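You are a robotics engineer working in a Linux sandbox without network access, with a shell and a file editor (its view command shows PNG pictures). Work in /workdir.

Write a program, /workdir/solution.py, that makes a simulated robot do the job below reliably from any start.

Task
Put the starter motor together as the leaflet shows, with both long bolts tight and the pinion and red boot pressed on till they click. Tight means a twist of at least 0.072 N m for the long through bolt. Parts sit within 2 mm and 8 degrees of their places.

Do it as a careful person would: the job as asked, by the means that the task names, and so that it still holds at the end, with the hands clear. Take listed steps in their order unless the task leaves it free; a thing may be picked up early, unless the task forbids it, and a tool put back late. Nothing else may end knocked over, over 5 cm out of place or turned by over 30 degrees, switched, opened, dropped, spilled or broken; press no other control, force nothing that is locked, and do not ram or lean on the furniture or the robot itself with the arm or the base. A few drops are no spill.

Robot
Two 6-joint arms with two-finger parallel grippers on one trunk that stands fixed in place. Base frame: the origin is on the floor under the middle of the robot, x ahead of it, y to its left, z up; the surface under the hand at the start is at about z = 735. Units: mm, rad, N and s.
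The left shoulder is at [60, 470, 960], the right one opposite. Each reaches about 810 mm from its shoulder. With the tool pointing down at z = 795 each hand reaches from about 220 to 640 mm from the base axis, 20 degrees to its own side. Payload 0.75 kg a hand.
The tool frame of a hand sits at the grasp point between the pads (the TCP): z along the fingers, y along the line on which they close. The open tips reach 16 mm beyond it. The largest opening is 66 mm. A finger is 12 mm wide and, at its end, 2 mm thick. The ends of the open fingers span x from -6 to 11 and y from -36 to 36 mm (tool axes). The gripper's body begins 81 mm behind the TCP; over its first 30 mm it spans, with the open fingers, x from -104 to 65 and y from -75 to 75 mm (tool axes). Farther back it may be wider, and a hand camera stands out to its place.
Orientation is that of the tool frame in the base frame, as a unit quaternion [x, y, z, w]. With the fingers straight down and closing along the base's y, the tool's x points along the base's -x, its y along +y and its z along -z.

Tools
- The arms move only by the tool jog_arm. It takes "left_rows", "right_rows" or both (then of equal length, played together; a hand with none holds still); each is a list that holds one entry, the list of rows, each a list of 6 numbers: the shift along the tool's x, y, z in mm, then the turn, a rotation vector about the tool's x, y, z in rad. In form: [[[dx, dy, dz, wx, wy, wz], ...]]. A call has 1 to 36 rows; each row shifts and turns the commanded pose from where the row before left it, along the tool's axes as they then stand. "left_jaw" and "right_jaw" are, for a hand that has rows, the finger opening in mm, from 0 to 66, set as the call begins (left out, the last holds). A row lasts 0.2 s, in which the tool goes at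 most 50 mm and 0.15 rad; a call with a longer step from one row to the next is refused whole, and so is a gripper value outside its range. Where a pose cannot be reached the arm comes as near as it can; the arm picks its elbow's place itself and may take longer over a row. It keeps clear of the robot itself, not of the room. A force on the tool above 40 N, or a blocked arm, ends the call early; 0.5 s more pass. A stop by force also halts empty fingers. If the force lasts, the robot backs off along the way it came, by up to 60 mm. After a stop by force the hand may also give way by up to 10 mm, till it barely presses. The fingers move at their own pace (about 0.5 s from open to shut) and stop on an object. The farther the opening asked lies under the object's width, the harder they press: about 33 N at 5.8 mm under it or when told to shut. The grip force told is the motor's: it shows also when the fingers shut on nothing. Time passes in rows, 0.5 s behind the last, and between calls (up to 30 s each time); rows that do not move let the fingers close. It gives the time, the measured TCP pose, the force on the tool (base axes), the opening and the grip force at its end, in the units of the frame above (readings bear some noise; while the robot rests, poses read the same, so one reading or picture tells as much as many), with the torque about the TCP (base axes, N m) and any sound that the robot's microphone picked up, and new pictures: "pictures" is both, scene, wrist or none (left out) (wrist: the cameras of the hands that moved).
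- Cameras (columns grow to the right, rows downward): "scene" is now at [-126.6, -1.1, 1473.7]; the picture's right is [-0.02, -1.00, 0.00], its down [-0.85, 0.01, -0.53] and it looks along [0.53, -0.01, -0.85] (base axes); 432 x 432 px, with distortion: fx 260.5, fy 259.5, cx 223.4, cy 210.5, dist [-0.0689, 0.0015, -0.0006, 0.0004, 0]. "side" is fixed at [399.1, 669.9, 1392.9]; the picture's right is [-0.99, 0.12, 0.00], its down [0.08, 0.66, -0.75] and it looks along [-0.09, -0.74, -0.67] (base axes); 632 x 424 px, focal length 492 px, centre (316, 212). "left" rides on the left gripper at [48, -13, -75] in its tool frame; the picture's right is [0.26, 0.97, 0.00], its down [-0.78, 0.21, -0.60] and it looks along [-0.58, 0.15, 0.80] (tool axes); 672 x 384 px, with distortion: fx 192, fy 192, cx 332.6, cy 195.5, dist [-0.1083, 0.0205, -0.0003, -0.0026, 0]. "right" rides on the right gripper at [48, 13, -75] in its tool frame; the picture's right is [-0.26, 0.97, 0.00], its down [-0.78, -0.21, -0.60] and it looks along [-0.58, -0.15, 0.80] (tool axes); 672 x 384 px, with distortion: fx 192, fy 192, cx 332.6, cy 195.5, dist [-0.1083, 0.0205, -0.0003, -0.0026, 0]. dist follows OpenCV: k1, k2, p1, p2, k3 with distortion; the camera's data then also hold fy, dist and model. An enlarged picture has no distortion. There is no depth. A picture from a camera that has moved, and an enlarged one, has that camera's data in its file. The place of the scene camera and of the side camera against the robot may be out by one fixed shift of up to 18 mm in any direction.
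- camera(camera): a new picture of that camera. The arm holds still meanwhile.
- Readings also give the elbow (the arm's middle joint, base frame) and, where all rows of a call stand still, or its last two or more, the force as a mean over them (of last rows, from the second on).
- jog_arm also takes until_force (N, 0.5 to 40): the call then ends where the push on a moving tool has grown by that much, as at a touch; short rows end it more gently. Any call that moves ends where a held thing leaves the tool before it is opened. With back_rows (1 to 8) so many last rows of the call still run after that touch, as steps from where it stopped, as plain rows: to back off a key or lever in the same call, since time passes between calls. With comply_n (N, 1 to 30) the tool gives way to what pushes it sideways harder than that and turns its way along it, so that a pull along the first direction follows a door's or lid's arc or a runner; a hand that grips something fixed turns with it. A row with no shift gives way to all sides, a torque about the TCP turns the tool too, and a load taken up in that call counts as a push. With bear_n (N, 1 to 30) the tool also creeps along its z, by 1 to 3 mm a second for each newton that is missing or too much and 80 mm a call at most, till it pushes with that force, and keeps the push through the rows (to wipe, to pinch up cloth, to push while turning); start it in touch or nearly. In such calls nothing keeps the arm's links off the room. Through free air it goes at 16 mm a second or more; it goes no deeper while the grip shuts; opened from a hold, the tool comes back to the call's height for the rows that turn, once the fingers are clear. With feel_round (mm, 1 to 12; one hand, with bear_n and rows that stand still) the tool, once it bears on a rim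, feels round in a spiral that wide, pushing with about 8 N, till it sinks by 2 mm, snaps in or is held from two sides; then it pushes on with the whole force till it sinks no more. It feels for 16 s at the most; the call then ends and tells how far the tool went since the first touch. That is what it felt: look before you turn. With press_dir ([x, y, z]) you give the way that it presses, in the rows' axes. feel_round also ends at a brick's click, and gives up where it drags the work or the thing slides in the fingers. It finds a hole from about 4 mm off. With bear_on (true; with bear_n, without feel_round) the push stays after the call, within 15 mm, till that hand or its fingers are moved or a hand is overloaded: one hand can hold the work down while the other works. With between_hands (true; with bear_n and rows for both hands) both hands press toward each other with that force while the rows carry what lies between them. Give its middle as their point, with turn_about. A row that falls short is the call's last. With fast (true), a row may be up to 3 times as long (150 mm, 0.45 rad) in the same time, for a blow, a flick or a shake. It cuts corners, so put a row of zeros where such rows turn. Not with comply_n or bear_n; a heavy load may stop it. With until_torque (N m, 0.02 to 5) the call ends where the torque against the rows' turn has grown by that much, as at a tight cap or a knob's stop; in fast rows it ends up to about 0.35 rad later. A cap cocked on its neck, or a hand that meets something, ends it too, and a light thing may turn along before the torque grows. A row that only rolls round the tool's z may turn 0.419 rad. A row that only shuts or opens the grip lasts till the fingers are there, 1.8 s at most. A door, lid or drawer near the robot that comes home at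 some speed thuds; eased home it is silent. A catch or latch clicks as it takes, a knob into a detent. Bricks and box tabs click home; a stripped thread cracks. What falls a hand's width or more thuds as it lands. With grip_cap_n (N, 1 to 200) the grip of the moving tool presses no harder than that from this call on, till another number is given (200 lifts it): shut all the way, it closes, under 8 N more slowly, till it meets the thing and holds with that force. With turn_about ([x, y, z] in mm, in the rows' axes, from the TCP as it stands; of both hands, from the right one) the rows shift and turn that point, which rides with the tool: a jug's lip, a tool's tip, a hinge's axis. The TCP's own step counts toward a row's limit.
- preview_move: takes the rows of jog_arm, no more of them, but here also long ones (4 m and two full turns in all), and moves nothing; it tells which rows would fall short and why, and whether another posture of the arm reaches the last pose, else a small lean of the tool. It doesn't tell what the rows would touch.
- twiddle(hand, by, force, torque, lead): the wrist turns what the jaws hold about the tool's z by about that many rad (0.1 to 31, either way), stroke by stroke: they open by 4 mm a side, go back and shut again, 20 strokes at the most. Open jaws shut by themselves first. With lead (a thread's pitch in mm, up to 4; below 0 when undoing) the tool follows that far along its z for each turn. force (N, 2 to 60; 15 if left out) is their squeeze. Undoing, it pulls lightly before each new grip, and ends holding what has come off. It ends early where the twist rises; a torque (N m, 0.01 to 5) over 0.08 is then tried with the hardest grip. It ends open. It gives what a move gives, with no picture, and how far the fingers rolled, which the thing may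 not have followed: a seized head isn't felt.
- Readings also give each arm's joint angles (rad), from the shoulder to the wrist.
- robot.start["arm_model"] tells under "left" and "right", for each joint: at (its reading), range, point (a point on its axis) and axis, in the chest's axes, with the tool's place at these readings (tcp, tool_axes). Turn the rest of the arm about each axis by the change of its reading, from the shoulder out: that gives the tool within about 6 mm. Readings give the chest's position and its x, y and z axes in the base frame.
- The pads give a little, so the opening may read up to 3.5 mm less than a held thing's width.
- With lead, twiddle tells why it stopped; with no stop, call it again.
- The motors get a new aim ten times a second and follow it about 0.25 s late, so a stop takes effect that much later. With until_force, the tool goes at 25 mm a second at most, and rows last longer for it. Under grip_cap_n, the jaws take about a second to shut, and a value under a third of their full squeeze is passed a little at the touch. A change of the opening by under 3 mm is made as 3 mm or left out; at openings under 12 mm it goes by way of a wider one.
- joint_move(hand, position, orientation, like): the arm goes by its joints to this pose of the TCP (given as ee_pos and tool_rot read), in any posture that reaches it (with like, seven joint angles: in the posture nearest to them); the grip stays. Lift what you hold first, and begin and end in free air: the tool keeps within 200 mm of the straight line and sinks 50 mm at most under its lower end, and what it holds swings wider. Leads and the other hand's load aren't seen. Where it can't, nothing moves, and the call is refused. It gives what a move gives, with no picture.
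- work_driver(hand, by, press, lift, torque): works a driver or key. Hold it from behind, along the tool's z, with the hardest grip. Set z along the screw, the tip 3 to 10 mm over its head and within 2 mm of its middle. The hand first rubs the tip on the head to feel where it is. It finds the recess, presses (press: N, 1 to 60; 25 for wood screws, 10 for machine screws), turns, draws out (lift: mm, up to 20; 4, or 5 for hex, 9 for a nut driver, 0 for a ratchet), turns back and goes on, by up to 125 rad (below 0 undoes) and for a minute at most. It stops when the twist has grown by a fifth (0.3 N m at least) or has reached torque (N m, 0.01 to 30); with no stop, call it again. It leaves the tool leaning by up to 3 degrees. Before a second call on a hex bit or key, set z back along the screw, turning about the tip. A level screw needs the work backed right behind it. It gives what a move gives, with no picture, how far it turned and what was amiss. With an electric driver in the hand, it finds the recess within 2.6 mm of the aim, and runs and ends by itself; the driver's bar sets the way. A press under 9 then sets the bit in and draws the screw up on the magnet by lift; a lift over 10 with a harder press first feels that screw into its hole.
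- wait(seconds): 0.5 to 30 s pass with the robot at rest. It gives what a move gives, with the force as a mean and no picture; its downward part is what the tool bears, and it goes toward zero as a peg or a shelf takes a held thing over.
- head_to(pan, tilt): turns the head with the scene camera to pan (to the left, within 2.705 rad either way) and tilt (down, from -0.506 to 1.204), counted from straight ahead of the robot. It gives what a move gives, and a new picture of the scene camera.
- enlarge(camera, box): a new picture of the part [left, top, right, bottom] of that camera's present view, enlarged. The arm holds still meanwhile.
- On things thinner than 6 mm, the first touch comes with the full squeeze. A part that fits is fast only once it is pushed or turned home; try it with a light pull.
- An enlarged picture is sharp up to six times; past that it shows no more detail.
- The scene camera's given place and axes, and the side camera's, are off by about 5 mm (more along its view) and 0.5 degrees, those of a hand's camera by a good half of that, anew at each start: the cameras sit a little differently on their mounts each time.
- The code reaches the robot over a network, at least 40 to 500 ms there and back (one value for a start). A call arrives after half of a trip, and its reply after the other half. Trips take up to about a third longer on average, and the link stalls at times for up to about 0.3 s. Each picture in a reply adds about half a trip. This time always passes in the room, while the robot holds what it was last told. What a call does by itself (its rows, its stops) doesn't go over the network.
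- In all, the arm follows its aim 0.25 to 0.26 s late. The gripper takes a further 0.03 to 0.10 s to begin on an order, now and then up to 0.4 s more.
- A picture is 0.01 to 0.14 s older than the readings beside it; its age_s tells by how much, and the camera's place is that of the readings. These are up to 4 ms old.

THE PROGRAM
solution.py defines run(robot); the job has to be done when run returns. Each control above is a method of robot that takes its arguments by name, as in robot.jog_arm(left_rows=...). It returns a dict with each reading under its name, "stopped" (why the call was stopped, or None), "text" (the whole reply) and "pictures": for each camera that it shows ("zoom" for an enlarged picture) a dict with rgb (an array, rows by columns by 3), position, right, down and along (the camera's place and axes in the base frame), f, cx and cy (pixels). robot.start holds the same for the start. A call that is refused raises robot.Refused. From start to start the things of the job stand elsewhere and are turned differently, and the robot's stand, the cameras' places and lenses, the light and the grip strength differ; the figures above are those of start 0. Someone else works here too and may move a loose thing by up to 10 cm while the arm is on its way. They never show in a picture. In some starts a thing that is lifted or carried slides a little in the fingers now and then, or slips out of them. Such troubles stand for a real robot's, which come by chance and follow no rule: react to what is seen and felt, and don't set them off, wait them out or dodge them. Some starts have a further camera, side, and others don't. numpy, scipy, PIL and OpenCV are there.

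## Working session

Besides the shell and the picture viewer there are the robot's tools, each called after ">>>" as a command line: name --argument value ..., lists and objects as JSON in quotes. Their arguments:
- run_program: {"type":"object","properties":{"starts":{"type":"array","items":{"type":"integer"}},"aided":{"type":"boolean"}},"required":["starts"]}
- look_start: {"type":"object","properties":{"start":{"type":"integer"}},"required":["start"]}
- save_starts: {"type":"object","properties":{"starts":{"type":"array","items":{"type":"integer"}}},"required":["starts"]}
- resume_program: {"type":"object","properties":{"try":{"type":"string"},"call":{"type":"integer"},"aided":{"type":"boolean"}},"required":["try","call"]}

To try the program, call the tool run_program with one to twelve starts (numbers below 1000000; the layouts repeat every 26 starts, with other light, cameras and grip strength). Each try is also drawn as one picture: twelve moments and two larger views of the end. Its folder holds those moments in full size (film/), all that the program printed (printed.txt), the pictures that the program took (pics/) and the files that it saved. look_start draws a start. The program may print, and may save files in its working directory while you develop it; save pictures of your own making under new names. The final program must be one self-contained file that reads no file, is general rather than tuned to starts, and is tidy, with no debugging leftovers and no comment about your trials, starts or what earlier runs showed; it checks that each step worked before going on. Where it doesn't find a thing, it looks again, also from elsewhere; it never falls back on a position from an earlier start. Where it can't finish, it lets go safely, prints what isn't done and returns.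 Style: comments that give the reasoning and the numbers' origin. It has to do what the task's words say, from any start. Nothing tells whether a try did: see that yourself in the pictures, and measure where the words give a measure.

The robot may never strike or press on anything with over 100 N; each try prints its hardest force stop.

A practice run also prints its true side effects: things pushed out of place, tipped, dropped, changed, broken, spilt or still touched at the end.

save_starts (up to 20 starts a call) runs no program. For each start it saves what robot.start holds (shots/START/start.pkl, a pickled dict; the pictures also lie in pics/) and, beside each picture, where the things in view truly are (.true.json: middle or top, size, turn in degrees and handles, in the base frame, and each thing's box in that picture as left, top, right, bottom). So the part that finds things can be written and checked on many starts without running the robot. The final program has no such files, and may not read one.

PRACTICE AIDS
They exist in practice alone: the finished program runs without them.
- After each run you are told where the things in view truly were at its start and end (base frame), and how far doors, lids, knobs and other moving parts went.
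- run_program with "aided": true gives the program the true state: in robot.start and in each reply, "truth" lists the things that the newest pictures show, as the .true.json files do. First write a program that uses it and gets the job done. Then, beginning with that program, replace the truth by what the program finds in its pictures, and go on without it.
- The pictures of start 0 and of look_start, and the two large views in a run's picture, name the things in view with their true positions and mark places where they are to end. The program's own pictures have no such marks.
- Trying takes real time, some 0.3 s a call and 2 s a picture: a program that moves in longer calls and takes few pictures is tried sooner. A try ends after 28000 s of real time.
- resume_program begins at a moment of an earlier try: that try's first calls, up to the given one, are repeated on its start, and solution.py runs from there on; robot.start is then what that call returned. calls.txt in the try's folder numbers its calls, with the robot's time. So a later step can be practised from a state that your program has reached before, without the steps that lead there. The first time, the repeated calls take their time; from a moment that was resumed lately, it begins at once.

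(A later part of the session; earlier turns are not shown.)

```bash
cd /workdir; rm -f /tmp/a.png; python3 dev/rd.py 47 39 1020-1064 | grep -v '^[0-9]* jog' | cut -c1-150;  python3 dev/rd.py 47 32 996-1016 | grep -v '^[0-9]* jog' | cut -c1-150; python3 dev/rd.py 47 39 837-885 hold,motor | grep -v '^[0-9]* jog' | cut -c1-150
```

```text
1023 1693s motor brack [0.0 1.2 -0.1|0.0 -0.1 -1.9] 0.55
1024 1693s inspect boot [-0.6 0.3 2.7|-0.2 -0.4 0.3] free=[-0.7 0.2 2.9|-0.2 -0.5 0.6] free_share=0.56 0.56
1024 1693s plan boot cost=5.79 arm=right lean=17.00
1026 1702s motor brack [0.2 0.5 0.6|0.1 -0.2 0.2] 0.44
1028 1706s motor brack [-0.5 -0.2 0.0|-0.1 0.1 -0.0] 0.40
1031 1713s touch boot [0.2 0.1 1.0|0.1 0.1 -0.2] F=[-3.2 -3.5 -1.0]
1032 1714s press boot push=14 F=[0.1 0.0 10.0]
1033 1716s press boot push=20 F=[2.7 4.1 16.2]
1034 1718s press boot push=25 F=[4.1 5.7 23.3]
1035 1720s press boot push=29 F=[2.3 4.0 26.3]
1036 1723s press boot push=32 F=[2.5 3.3 28.7]
1037 1729s press boot push=35 F=[3.1 3.9 32.7]
1038 1730s trouble  why=the right arm stopped: stopped in row 3 (right hand): the force on the tool passed its limit at 41 N (the readings are from af
1041 1735s plan boot cost=5.79 arm=right lean=17.00
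1043 1738s motor brack [0.2 0.5 0.3|0.3 -0.2 -0.1] 0.44
1045 1742s motor brack [-0.2 -0.1 -0.2|-0.1 -0.0 -0.0] 0.42
1051 1753s touch boot [0.7 -0.2 0.7|-0.1 -0.2 -0.1] F=[0.1 -0.6 1.4]
1052 1754s touch boot [1.1 0.2 0.6|-0.0 -0.5 -0.1] F=[0.6 1.3 3.7]
1053 1756s press boot push=14 F=[2.0 1.9 9.5]
1054 1758s press boot push=20 F=[1.1 2.9 14.9]
1055 1760s press boot push=25 F=[5.0 6.8 23.8]
1056 1762s press boot push=29 F=[4.2 5.7 27.2]
1057 1764s press boot push=32 F=[3.4 4.4 29.0]
1058 1771s press boot push=35 F=[2.5 0.8 30.9]
1059 1778s press boot push=38 F=[0.9 0.4 35.3]
1060 1779s trouble  why=the right arm stopped: stopped in row 3 (right hand): the force on the tool passed its limit at 46 N (the readings are from af
1063 1783s plan boot cost=5.81 arm=right lean=17.00
996 1830s inspect boot [-0.1 -0.0 2.0|0.8 -1.3 -0.1] free=[-0.2 -0.1 2.1|0.3 -1.9 -0.0] free_share=0.59 0.56
996 1830s plan boot cost=4.13 arm=left lean=12.00
1000 1852s motor brack [-0.8 -0.1 -0.6|0.0 -0.3 0.0] 0.40
1002 1857s motor brack [-0.1 -1.0 -0.5|-0.5 -0.0 -0.1] 0.40
1006 1865s touch boot [1.0 -1.0 2.2|-0.4 -0.3 -0.2] F=[0.1 0.4 3.6]
1007 1867s press boot push=14 F=[0.3 -4.0 14.3]
1008 1869s press boot push=20 F=[2.2 -3.1 19.3]
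1009 1871s press boot push=25 F=[0.2 0.2 24.5]
1010 1873s press boot push=29 F=[1.1 -0.7 28.8]
1011 1876s press boot push=32 F=[1.5 -3.4 30.1]
1012 1883s press boot push=35 F=[1.6 -2.6 32.8]
1013 1889s press boot push=38 F=[1.1 -2.8 35.0]
837 1418s locate boot 0.60
837 1418s plan boot cost=16.50 arm=right lean=51
839 1424s pregrasp boot 0.59
842 1429s grasp boot [0.1 -0.2 -0.5]
844 1432s shut boot width=12.90
846 1434s hold boot [1.1 -0.1 0.3|0.2 -0.6 0.3] 0.51
849 1447s hold boot [-0.0 -0.0 0.2|0.0 0.3 -0.0] 0.52
850 1447s motor brack [-0.0 -0.0 -0.3|-0.1 0.1 0.0] 0.57
853 1453s hold boot [0.5 0.1 -0.9|0.2 0.1 -0.1] 0.53
854 1453s motor brack [0.0 -0.4 -0.4|-0.2 0.0 0.1] 0.58
859 1462s settled boot [-0.8 0.4 0.9]
   lower 14.5(-0.0,1.5) 14.2(0.3,2.0)
863 1467s hold boot [0.1 0.1 -0.1|-0.1 0.2 -0.7] 0.53
864 1467s motor brack [0.1 0.4 -0.0|0.0 0.0 -0.7] 0.58
869 1476s settled boot [-0.9 0.6 -0.1]
   lower 14.4(-0.9,1.3) 14.1(0.1,3.3)
873 1481s hold boot [0.0 0.0 -0.0|0.1 0.2 -0.2] 0.52
874 1481s motor brack [0.0 0.1 0.3|0.0 0.0 -0.1] 0.57
879 1490s settled boot [-0.9 0.3 0.1]
   lower 14.1(-0.3,0.7) 13.8(0.4,2.6)
883 1495s hold boot [0.2 0.1 -0.4|-0.0 0.1 -0.3] 0.53
884 1495s motor brack [0.3 0.2 0.0|-0.0 -0.0 -0.1] 0.58
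```

```bash
cd /workdir; wc -l src/*.py; cat dev/build.sh; cat src/e_arm.py
```

```text
    83 src/a_geom.py
   184 src/b_shapes.py
   210 src/c_view.py
    39 src/d_hand.py
   307 src/e_arm.py
   146 src/f_parts.py
   142 src/g_room.py
    77 src/h_calibrate.py
   181 src/i_find.py
   153 src/j_plan.py
   246 src/k_steps.py
   118 src/l_hands.py
   208 src/m_fit.py
   232 src/n_job.py
    14 src/z_run.py
  2340 total
#!/bin/bash
# build.sh [test file]  : solution.py = src parts (+ dev helpers + test)
cd /workdir
if [ -z "$1" ]; then cat src/[a-z]_*.py > solution.py; else cat src/[a-y]_*.py dev/helpers.py "$1" > solution.py; fi
python3 -m py_compile solution.py && rm -rf __pycache__


# ---------------------------------------------------------------------------
# One arm: its kinematics, their errors, and moves that allow for joint friction
# ---------------------------------------------------------------------------

MOVING_JOINTS = [0, 1, 3, 4, 5, 6]  # the model's third joint is rigid
WAIST, SHOULDER, ELBOW, FOREARM, PITCH, ROLL = range(6)
UPPER_ARM, LOWER_ARM, HAND_LENGTH = 306.0, 300.0, 200.0  # from the arm model
STRETCH = 597.0  # shoulder to wrist: the elbow is then still bent by 20 degrees
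# How far the true arm may differ from the read one: offset, sag and play of the six joints (rad;
# the makers speak of 2 to 6 degrees), a shift of the whole arm (mm), and the hand's seat (mm, rad).
ERROR_SPREAD = np.r_[0.02, 0.015, 0.015, 0.04, 0.03, 0.06, [0.01] * 6, [0.004] * 6, [15] * 3, [1] * 3, [0.005] * 3]
STIFFNESS = np.array([143, 220, 340, 62, 148, 8]) * 1e3  # of the joints, N mm per rad; from pressing on the bench


class Trouble(Exception):
    """A step did not go as it should."""


class Lost(Trouble):
    """The motor is not where it was last seen."""


class Arm:
    """Joint angles q are always as the motors read them. The true hand lies
    where `true_pose` puts it, once `errors` has been calibrated."""

    def __init__(self, robot, side):
        self.robot, self.side = robot, side
        model = robot.start["arm_model"][side]
        chest = pose(robot.start["chest position"], np.array(robot.start["chest axes"]).T)
        self.rest = np.array(model["at"])[MOVING_JOINTS]
        self.limits = np.array(model["range"])[MOVING_JOINTS]
        self.points = apply(chest, np.array(model["point"])[MOVING_JOINTS])
        self.axes = unit(np.array(model["axis"])[MOVING_JOINTS] @ chest[:3, :3].T)
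        self.home = chest @ pose(model["tcp"], Rotation.from_matrix(np.array(model["tool_axes"]).T).as_matrix())
        self.errors = np.zeros(len(ERROR_SPREAD))
        self.drift = np.zeros(6)  # what `dead_band` has learned of this arm
        self.hold, self.clicks = None, 0
        self.take(robot.start)
        self.aim, self.aim_known = self.read, False
        self.lens = robot.start["pictures"][side]
        self.mount = self.told_mount = inv(self.read) @ camera_pose(self.lens)

    # -- kinematics

    def forward(self, q, jacobian=False):
        R, t, axes, points = np.eye(3), np.zeros(3), [], []
        for axis, point, turn in zip(self.axes, self.points, q - self.rest):
            axes.append(R @ axis)
            points.append(R @ point + t)
            step = rot(axis * turn)
            t, R = t + R @ (point - step @ point), R @ step
        T = pose(t, R) @ self.home
        if not jacobian:
            return T
        axes, arms = np.array(axes).T, (T[:3, 3] - np.array(points)).T
        return T, np.vstack([axes[[1, 2, 0]] * arms[[2, 0, 1]] - axes[[2, 0, 1]] * arms[[1, 2, 0]], axes])

    def inverse(self, T, q):
        """The angles near q at which the model gives T; None if it is out of reach."""
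        scale = np.array([1, 1, 1, HAND_LENGTH, HAND_LENGTH, HAND_LENGTH])
        q = np.array(q, float)
        for _ in range(40):
            now, J = self.forward(q, True)
            miss, J = gap(now, T) * scale, J * scale[:, None]
            if np.abs(miss).max() < 0.01:
                return q
            step = np.linalg.solve(J.T @ J + np.eye(6), J.T @ miss)
            q += step * min(1, 0.3 / np.abs(step).max())
        return None

    def offsets(self, q, errors):
        """True minus read joint angles: a fixed part, and sag and play under the hand's weight."""
        T, J = self.forward(q, True)
        x, y = -0.5 * HAND_LENGTH * T[:2, 2]
        lever = J[2] + J[3] * y - J[4] * x
        return errors[:6] + errors[6:12] * lever / 400 + errors[12:18] * np.tanh(lever / 15)

    def true_pose(self, q, errors=None):
        e = self.errors if errors is None else errors
        return pose(e[18:21]) @ self.forward(q + self.offsets(q, e)) @ pose(e[21:24], rot(e[24:27]))

    def solve(self, T, near=None):
        """The read angles that bring the true hand to T: next to `near`, or else with the elbow up."""
        e = self.errors
        T = pose(-e[18:21]) @ T @ inv(pose(e[21:24], rot(e[24:27])))
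        if near is None:
            was, new = (wrist_of(P) - self.points[SHOULDER] for P in (self.home, T))
            swing = wrap(math.atan2(new[1], new[0]) - math.atan2(was[1], was[0]))
            near = np.array([self.rest[WAIST] + swing * self.axes[WAIST, 2], 0.6, 1.4, 0, 1.0, 0])
            near[ROLL] = heading(inv(self.forward(near)) @ T) * (self.axes[ROLL] @ self.home[:3, 2])
        true = self.inverse(T, near + self.offsets(near, e))
        if true is None:
            raise Trouble(f"the {self.side} arm cannot reach")
        return true - self.offsets(true - self.offsets(near, e), e)

    @property
    def shoulder(self):
        return self.points[SHOULDER] + self.errors[18:21]

    def strain(self, T):
        """For an array of tool poses: about 0 if easy, more near the arm's limits, inf beyond them."""
        fingers_way, reach = T[..., :3, 2], wrist_of(T) - self.shoulder
        d = np.linalg.norm(reach, axis=-1)
        slope = np.arcsin(reach[..., 2] / d) - np.arccos(
            np.clip((d * d + LOWER_ARM ** 2 - UPPER_ARM ** 2) / (2 * d * LOWER_ARM), -1, 1))
        forearm = unit(reach * [1, 1, 0]) * np.cos(slope)[..., None] + Z * np.sin(slope)[..., None]
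        hinge = unit(np.cross(forearm, fingers_way))
        pitch, roll, twist = (np.arccos(np.clip((a * b).sum(-1), -1, 1)) for a, b in (
            (forearm, fingers_way), (hinge, T[..., :3, 1]), (hinge, unit(np.cross(Z, reach)))))
        # The straighter the elbow, the less exactly the hand comes to rest.
        cost = (np.maximum(d - 520, 0) / 25) ** 2 + (np.maximum(np.abs(pitch - 1.1) - 0.5, 0) / 0.15) ** 2
        # The wrist locks up when straight, and the hand meets the forearm when bent far.
        able = (d < STRETCH) & (d > 260) & (pitch > 0.3) & (pitch < 1.8) & (roll < 2.75) & (twist < 1.5)
        return np.where(able, cost + (roll / 2) ** 4 + twist ** 2, np.inf)

    def within_reach(self, T):
        """T, drawn toward the shoulder as far as it has to be."""
        reach = wrist_of(T) - self.shoulder
        excess = np.linalg.norm(reach[:2]) - math.sqrt(max(STRETCH ** 2 - reach[2] ** 2, 0))
        return pose(-unit(reach * [1, 1, 0]) * max(excess, 0)) @ T

    # -- readings and pictures

    def take(self, reply):
        def get(name):
            return np.array(reply[f"{self.side}_{name}"], float)

        self.reply = reply
        self.clicks += any(sound in str(reply.get("heard")) for sound in ("snap", "click"))
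        self.read = pose(get("ee_pos"), Rotation.from_quat(get("tool_rot")).as_matrix())
        # Angles and orientation are good to 0.7 mrad, the position to 0.05 mm: weigh them so.
        angles = get("joint angles")[MOVING_JOINTS]
        T, J = self.forward(angles, True)
        weight = np.repeat([7e-4 / 0.05, 1], 3) ** 2
        self.q = angles + np.linalg.solve(J.T * weight @ J + np.eye(6), J.T * weight @ gap(T, self.read))
        self.force, self.width = get("contact_force"), float(get("grip_width"))
        # Against the wrist's roll, in N m; rolling in free air reads 0.02.
        self.twist = -get("wrist_torque") @ self.read[:3, 2] - 0.02
        return reply

    @property
    def tool(self):
        return self.true_pose(self.q)

    @property
    def rolled(self):
        """How far the wrist is rolled about the tool's z."""
        return self.q[ROLL] * np.sign(self.axes[ROLL] @ self.home[:3, 2])

    def view_of(self, picture):
        q = self.inverse(camera_pose(picture) @ inv(self.told_mount), self.q)
        self.q = self.q if q is None else q
        view = View(picture, self.tool @ self.mount)
        view.q, view.tool, view.near = self.q, self.tool, [(fingers(self.width), self.tool)]
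        return view

    def look(self, points):
        """A picture, enlarged to just hold these points."""
        frame = zoom_frame(View(self.lens, self.tool @ self.mount), points)
        return self.view_of(self.robot.enlarge(camera=self.side, box=frame)["pictures"]["zoom"])

    # -- moves

    def play(self, commands, jaw=None, **options):
        """Command these joint angles, one row each."""
        if jaw is not None:
            options[f"{self.side}_jaw"] = float(np.clip(jaw, 0, 66))
        rows = []
        for q in commands:
            start = self.aim
            whole = gap(start, self.forward(q))
            parts = max(1, math.ceil(np.linalg.norm(whole[:3]) / 49), math.ceil(np.linalg.norm(whole[3:]) / 0.148))
            for k in range(parts):
                step = inv(self.aim) @ nudge(start, whole * (k + 1) / parts)
                # The robot reads rows to 0.1 mm and 0.1 mrad; its aim is the sum of what it read.
                shift, turn = step[:3, 3].round(1), rotvec(step[:3, :3]).round(4)
                self.aim = self.aim @ pose(shift, rot(turn))
                rows.append([*shift.tolist(), *turn.tolist()])
        for first in range(0, len(rows), 36):
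            self.send(rows[first:first + 36], **options)

    def send(self, rows, **options):
        try:
            self.take(self.robot.jog_arm(**{f"{self.side}_rows": [rows]}, **options))
        except self.robot.Refused as refusal:
            self.lose_aim()
            raise Trouble(f"a move was refused: {refusal}")
        if self.reply["stopped"] or "out of reach" in self.reply["text"]:
            self.lose_aim()
            raise Trouble(f"the {self.side} arm stopped: {self.reply['stopped'] or 'out of reach'}")

    def lose_aim(self):
        """The robot has set the aim itself, to about where the hand is."""
        self.aim, self.aim_known = self.read, False

    def find_aim(self):
        """Only joint_move sets the aim outright: send it to where the hand already is."""
        if not self.aim_known:
            aim = self.forward(self.q + self.dead_band(self.q)[0])
            place, turn = aim[:3, 3].round(1), Rotation.from_matrix(aim[:3, :3]).as_quat().round(4)
            try:
                self.take(self.robot.joint_move(hand=self.side, position=place.tolist(), orientation=turn.tolist()))
            except self.robot.Refused:
                return
            self.aim, self.aim_known = pose(place, Rotation.from_quat(turn).as_matrix()), True

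    def dead_band(self, q):
        """A joint stays put while its command lies within `friction` of its angle plus `sag`.
        The figures (mrad) come from moving each joint to and fro at several reaches."""
        T, J = self.forward(q, True)
        reach = np.linalg.norm((T[:3, 3] - 150 * T[:3, 2] - self.points[SHOULDER])[:2])
        sag = np.array([0, 2.9 - 0.059 * reach, -4.7, 0, -1.3, 0]) + [0, 0, 0, 0.03, 0.035, 0] * J[2]
        friction = np.array([2.3, 7 + 0.0272 * reach, 6, 2.1, 4, 2.4])
        return sag / 1000 + self.drift, friction / 1000

    def follow(self, angles, free=True, **options):
        """Take the joints through these angles, each command leading its joint by the
        friction. The last row takes the lead off again, or the joints would creep on."""
        self.find_aim()
        start, last, way, commands = self.q, self.q, np.zeros(6), []
        for q in angles:
            moves = np.abs(q - last) > 6e-4
            way, last = np.where(moves, np.sign(q - last), way), np.where(moves, q, last)
            sag, friction = self.dead_band(q)
            commands.append(q + sag + way * friction)
        self.play(commands + commands[-1:] * 2 + [angles[-1] + sag], **options)
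        if free:
            slid = np.abs(self.q - start) > 0.012
            self.drift = np.clip(self.drift + 0.15 * slid * np.clip(angles[-1] - self.q, -0.005, 0.005), -0.01, 0.01)

    def line(self, T, start=None, pace=12.0):
        """Joint angles along the straight way to T."""
        q = self.q if start is None else start
        begin = self.true_pose(q)
        whole, angles = gap(begin, T), []
        for share in eased(max(np.linalg.norm(whole[:3]) / pace, np.linalg.norm(whole[3:]) / 0.08)):
            q = self.solve(nudge(begin, whole * share), q)
            angles.append(q)
        return angles

    def sweep(self, start, end):
        """Joint angles along the even turn of all joints from start to end."""
        way = np.linalg.norm(self.forward(end)[:3, 3] - self.forward(start)[:3, 3])
        return [start + (end - start) * share for share in eased(max(way / 32, np.abs(end - start).max() / 0.1))]

    def go(self, T, pace=12.0, **options):
        self.follow(self.line(T, pace=pace), **options)

    def bear(self, push, rows=3):
        """Press straight down from where the hand is. Each joint's command is set off by what
        the push will bend it, so the hand stays put; friction takes up some 7 N of the push."""
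        self.find_aim()
        lever = self.forward(self.q, True)[1][2]
        self.play([self.q + self.dead_band(self.q)[0] - lever * push / STIFFNESS] * rows)

    def roll(self, angle):
        """Turn the hand about its own axis, all else at rest."""
        count = max(math.ceil(abs(angle) / 0.41), 1)
        step = round(angle / count, 4)
        self.aim = self.aim @ spin(step * count)
        self.send([[0, 0, 0, 0, 0, step]] * count)

    def set_jaw(self, opening, rows=3, **options):
        self.send([[0] * 6] * rows, **{f"{self.side}_jaw": opening}, **options)

    def settle(self, T, point, across, along, tries):
        """Bring a point of the hand to where it lies for the tool pose T. Each call lands
        about 0.45 mm off at random, so it may take a few; the demands ease off as they go."""
        for ease in np.linspace(1, 1.6, tries):
            miss = (apply(T, point) - apply(self.tool, point)) / ease
            if math.hypot(*miss[:2]) < across and abs(miss[2]) < along and np.abs(gap(self.tool, T)[3:]).max() < DEG * ease:
                return
            self.go(T)


def wrist_of(T):
    return T[..., :3, 3] - HAND_LENGTH * T[..., :3, 2]


def eased(steps):
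    """Shares of a way of so many full steps, starting and ending gently."""
    if steps < 0.6:
        return np.ones(1)
    n = math.ceil(steps) + 2
    speed = np.minimum(np.minimum(np.arange(n) + 1, n - np.arange(n) - 0.4), 2.5)
    return np.cumsum(speed) / speed.sum()


def zoom_frame(view, points):
    """The box in the camera's whole field that holds the points, in the field's own shape."""
    pixels = view.project(points)
    size = np.array([view.width, view.height])
    low, high = np.clip(pixels.min(0), 0, size), np.clip(pixels.max(0), 0, size)
    half = size * np.clip(((high - low) / size).max(), 1 / 6, 1) / 2
    middle = np.clip((low + high) / 2, half, size - half)
    return [int(round(v)) for v in (*(middle - half), *(middle + half))]


CUBE_DIRECTIONS = unit([d for d in itertools.product((-1, 0, 1), repeat=3) if any(d)])


def ball(centre, radius):
    """Points that stand for a ball, to frame a picture with."""
    return np.asarray(centre) + radius * CUBE_DIRECTIONS
```

```bash
cd /workdir; cat src/n_job.py src/z_run.py
```

```text
# ---------------------------------------------------------------------------
# Turning the bolts with the fingers
# ---------------------------------------------------------------------------

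EAR_TOP = 75.0  # the height of the cover's ears, on which the bolts' heads come down
BOLT_SEAT = EAR_TOP - 69.8  # the height of a bolt's foot then
# Where the fingers take a head, against the tool: 1.4 mm over the ear, and off the wrist's
# axis by 0.7 mm, because the fingertips end 1.5 mm behind that axis.
NIP = pose((-0.7, 0, -TIP - 1.4))
HEAD_ROOM = 16  # the opening with which they pass round a head, clear of the cover's boss
LEAD = 0.8 / (2 * math.pi)  # of an M5 thread, mm per rad
STROKE = 5.6  # rad; the wrist rolls by 3.05 either way
TIGHT = 0.072  # N m, as the task has it
TWIST_NOISE = 0.022  # N m, in one reading


def surely_tight(twists):
    """Whether the mean of the last ten readings or more is over the mark by twice its noise."""
    return any(np.mean(twists[-n:]) > TIGHT + 2 * TWIST_NOISE / math.sqrt(n) for n in range(10, len(twists) + 1))


class Bolter(Fitter):
    def ear(self, bolt):
        return self.bracket.T @ pose((*bolt.in_motor[:2, 3], EAR_TOP))

    def sight_ear(self, bolt, views, level=None):
        """Where a bolt's ear is, from the motor's top alone; with that, how far the bolt has gone down.
        One view tells the ear's height poorly, so it is then given as `level`."""
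        top, ear = [p for p in self.fitted if p.kind in (COVER, BOLT)], self.ear(bolt)
        solids = [Placed(solid, inv(ear) @ p.T) for p in top for solid in p.kind.solids]
        ear[2, 3] = level or ear[2, 3]
        fit = fit_edges(solids, ear, views, [2, 2, 0.1 if level else 2, 0.01, 0.01, 0.02], self.room.bodies(top, ear[:3, 3]), 8)
        self.place_motor(fit.T @ inv(self.ear(bolt)) @ self.bracket.T)
        head = fit_edges(BOLT.solids, bolt.T, views, [0.1, 0.1, 1, 0.002, 0.002, 0.001], self.surroundings(bolt), 5.5)
        sunk = (bolt.T[2, 3] - head.T[2, 3]) * (head.share > SEEN)
        note("ear", BOLT, views[-1], head, z=bolt.in_motor[2, 3], sunk=sunk, top=fit.share, change=gap(ear, fit.T))
        bolt.in_motor[2, 3] -= sunk * (0.4 if level else 1)
        return fit.T[:3, 3]

    def reach_over(self, bolt):
        """Bring the arm that stands upright most easily over a bolt, and wind its wrist back.
        Returns the arm, the tool's axes, and the ear's height as seen from three sides."""
        place = self.ear(bolt)[:3, 3]
        spots = [(arm, tilt, hand_axes(math.atan2(*(place - arm.shoulder)[1::-1]), tilt * DEG))
                 for arm in self.arms for tilt in range(0, 10, 2)]
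        arm, _, axes = min(spots, key=lambda s: min(s[0].strain(pose(place, s[2]) @ NIP), 1e3) + 10 * s[1])
        self.use(arm)
        self.room.travel(arm, arm.within_reach(up(35) @ pose(place, axes) @ NIP), jaw=HEAD_ROOM)
        self.sight_motor(arm, place)
        arm.go(arm.within_reach(up(14) @ pose(self.ear(bolt)[:3, 3], axes) @ NIP))
        views = []
        for angle in (1.4, -0.7, -STROKE / 2):
            arm.roll(angle - arm.rolled)
            views.append(arm.look(ball(self.ear(bolt)[:3, 3], 36)))
        return arm, axes @ rot(Z * -STROKE / 2), self.sight_ear(bolt, views)[2]

    def take_head(self, arm, bolt, axes, level):
        for _ in range(4):
            view = self.sight_motor(arm, self.ear(bolt)[:3, 3])
            T = pose(self.sight_ear(bolt, [view], level), axes) @ NIP
            arm.settle(T, Z * TIP, across=0.6, along=0.5, tries=14)
            arm.set_jaw(0, rows=1, grip_cap_n=200)
            note("nip", BOLT, miss=apply(inv(T), apply(arm.tool, Z * TIP)) - Z * TIP, width=arm.width)
            if 7 < arm.width < 9.5:
                return
            arm.set_jaw(HEAD_ROOM, rows=1)
            arm.go(up(3) @ T)
        raise Trouble("the fingers miss the bolt's head")

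    def roll_bolt(self, arm, bolt, angle):
        angle = min(angle, STROKE / 2 - arm.rolled)
        arm.roll(angle)
        bolt.in_motor[2, 3] = max(bolt.in_motor[2, 3] - angle * LEAD, BOLT_SEAT)

    def snug(self, arm, bolt):
        """Turn the held bolt in short steps till it is tight, which is returned, or the wrist is wound up.
        The motor would turn along at 0.07 N m, so the hand bears down on it, and harder if it still does."""
        twists, yaw, push = [], np.inf, 9
        while arm.rolled < STROKE / 2 - 0.1 and not surely_tight(twists):
            if abs(heading(self.bracket.T) - yaw) > 4 * DEG:
                yaw, push = heading(self.bracket.T), push + 5
                if push > 25:
                    raise Trouble("the motor turns with the bolt")
                arm.bear(push)
            biting = len(twists) < 3 or np.mean(twists[-3:]) > TIGHT / 2
            self.roll_bolt(arm, bolt, 0.12 if biting else 0.25)
            twists.append(arm.twist)
            if biting and len(twists) % 2 == 0:
                self.sight_motor(arm, self.ear(bolt)[:3, 3])
        note("snug", BOLT, z=bolt.in_motor[2, 3], push=push, F=arm.force, twists=' '.join('%d' % round(t * 100) for t in twists))
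        arm.bear(0)
        return surely_tight(twists)

    def turn_bolt(self, bolt, till_tight):
        """Run a bolt down to 1 mm over its seat, and go on till it is tight if so asked."""
        arm, axes, level = self.reach_over(bolt)
        for _ in range(14):
            self.take_head(arm, bolt, axes, level)
            free = (bolt.in_motor[2, 3] - BOLT_SEAT - 0.9) / LEAD
            if free > 0.5:
                self.roll_bolt(arm, bolt, free)
            done = arm.rolled < STROKE / 2 - 0.1 and (not till_tight or self.snug(arm, bolt))
            arm.set_jaw(HEAD_ROOM, rows=1)
            if done:
                return self.room.lift_clear(arm)
            arm.roll(-STROKE / 2 - arm.rolled)
        raise Trouble("a bolt does not get tight")


# ---------------------------------------------------------------------------
# The whole job
# ---------------------------------------------------------------------------

EASY_STRETCH = 570  # mm from shoulder to wrist; beyond it an upright hand comes to rest 2 mm off in height


class Job(Bolter):
    def stretch(self, T):
        """How far an arm has to stretch to turn the farther bolt of a motor at T."""
        wrists = apply(T, [(0, y, EAR_TOP + HAND_LENGTH - TIP) for y in (-EAR, EAR)])
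        return max(min(np.linalg.norm(wrist - arm.shoulder) for arm in self.arms) for wrist in wrists)

    def set_bracket(self):
        """A bracket that stands too far off for that is set up to 40 mm nearer."""
        bracket = self.bracket
        if bracket.in_motor is not None and self.stretch(bracket.T) < EASY_STRETCH:
            return
        bracket.in_motor = None
        self.locate(bracket)
        if self.home is None:
            self.home, cloud = upright(bracket.T), self.room.cloud([bracket])[:, :2]
            spots = [pose(rot(Z * a * DEG) @ X * d) @ self.home for a in range(120, 241, 15) for d in (10, 20, 30, 40)]
            # Hands work within some 85 mm of the motor's axis.
            spot = min(spots, key=lambda T: self.stretch(T) + max(85 - np.linalg.norm(cloud - T[:2, 3], axis=1).min(), 0))
            plan = plan_move(self.room, self.arms, bracket, bracket.T, [spot])
            if plan:
                note("plan", BRACKET, cost=plan.cost, arm=plan.arm.side, lean=plan.grasp.lean)
                self.pick(bracket, plan, 200)
                self.put_down(spot)
                self.locate(bracket)
        bracket.T, bracket.in_motor = upright(bracket.T), np.eye(4)

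    def on_motor(self, T):
        return T is not None and np.linalg.norm((T - self.bracket.T)[:2, 3]) < 52

    def fit_part(self, step, part):
        for _ in range(4):
            if not self.hold and self.on_motor(part.T):
                if self.inspect(step, part):
                    return
                if part.kind is RING and part.T is not None:
                    self.centre_ring(step, part)
                    continue
            if not self.hold:
                self.fetch(step, part)
            self.insert(step)
            self.let_go()
        raise Trouble(f"the {step.kind.name} does not sit in its place")

    def recover(self, trouble, put_back):
        """After a mishap: take the hands up out of the parts, and see what is still held."""
        hold = self.hold
        if hold:
            hold.arm.set_jaw(0)
            if not hold.grasp.holds(hold.arm.width):
                hold.part.T = hold.T if hold.part is not self.bracket and self.on_motor(hold.T) else None
                hold.arm.hold = None
        for arm in self.arms:
            if arm.tool[2, 3] < BOARD_Z + 150:
                if not arm.hold:
                    arm.set_jaw(min(arm.width + 8, 66), grip_cap_n=200)
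                self.room.lift_clear(arm)
        if isinstance(trouble, Lost):
            self.find_motor()
        if self.hold and (put_back or hold.part is self.bracket):
            T = hold.source
            if hold.part is not self.bracket and self.on_motor(T):
                T = pose(free_spots(self.room, hold.part, T[:3, 3])[0]) @ spin(heading(T))
            try:
                self.put_down(T)
            except Trouble:
                self.let_go()

    def persist(self, action, *arguments):
        """Do it, and after a mishap do it again; at every second one, what is held is put back and taken anew."""
        last = None
        for attempt in range(7):
            try:
                if last:
                    self.recover(last, attempt % 2 == 0)
                return action(*arguments)
            except Trouble as trouble:
                print(f"Setback: {trouble}.")
                note("trouble", None, why=str(trouble))
                last = trouble
        raise last

    def tighten(self):
        """The first bolt is only run down at first, so that the cover is drawn on evenly."""
        first, second = (p for p in self.fitted if p.kind is BOLT)
        # The bolts have lined the cover up.
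        for part in (self.guide(STEPS[9]), first, second):
            x, y, z = part.in_motor[:3, 3]
            part.in_motor = pose((0, round(y / EAR) * EAR, z))
        for bolt, till_tight in ((first, False), (second, True), (first, True)):
            self.persist(self.turn_bolt, bolt, till_tight)

    def carry_out(self, step):
        loose = [p for p in self.room.parts if p.kind is step.kind and p.in_motor is None]
        part, clicks = min(loose, key=lambda p: np.inf if p.T is None else -p.centre[1]), self.clicks
        self.persist(self.fit_part, step, part)
        if step.kind in PRESS_POINTS:
            self.persist(self.press_home, step, part, clicks)

    def tasks(self):
        """The job in the leaflet's order: (what is done, how)."""
        yield "finding the parts", self.get_ready
        yield "setting the end bracket", functools.partial(self.persist, self.set_bracket)
        for step in STEPS:
            if step.kind is PINION:
                yield "tightening the bolts", self.tighten
            yield f"fitting the {step.kind.name}", functools.partial(self.carry_out, step)

    def stand_back(self):
        """Put down what is still held, and take both hands away."""
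        for action in (lambda: self.recover(None, True), lambda: self.use(None)):
            try:
                action()
            except Trouble as trouble:
                print(f"The hands may not be clear: {trouble}.")


def run(robot):
    job = Job(robot)
    tasks = list(job.tasks())
    for index, (_, action) in enumerate(tasks):
        try:
            action()
        except (Trouble, robot.Refused) as trouble:
            print(f"Stopped, since {trouble}. Not done: {', '.join(what for what, _ in tasks[index:])}.")
            break
    else:
        print("The starter motor is put together.")
    job.stand_back()
```

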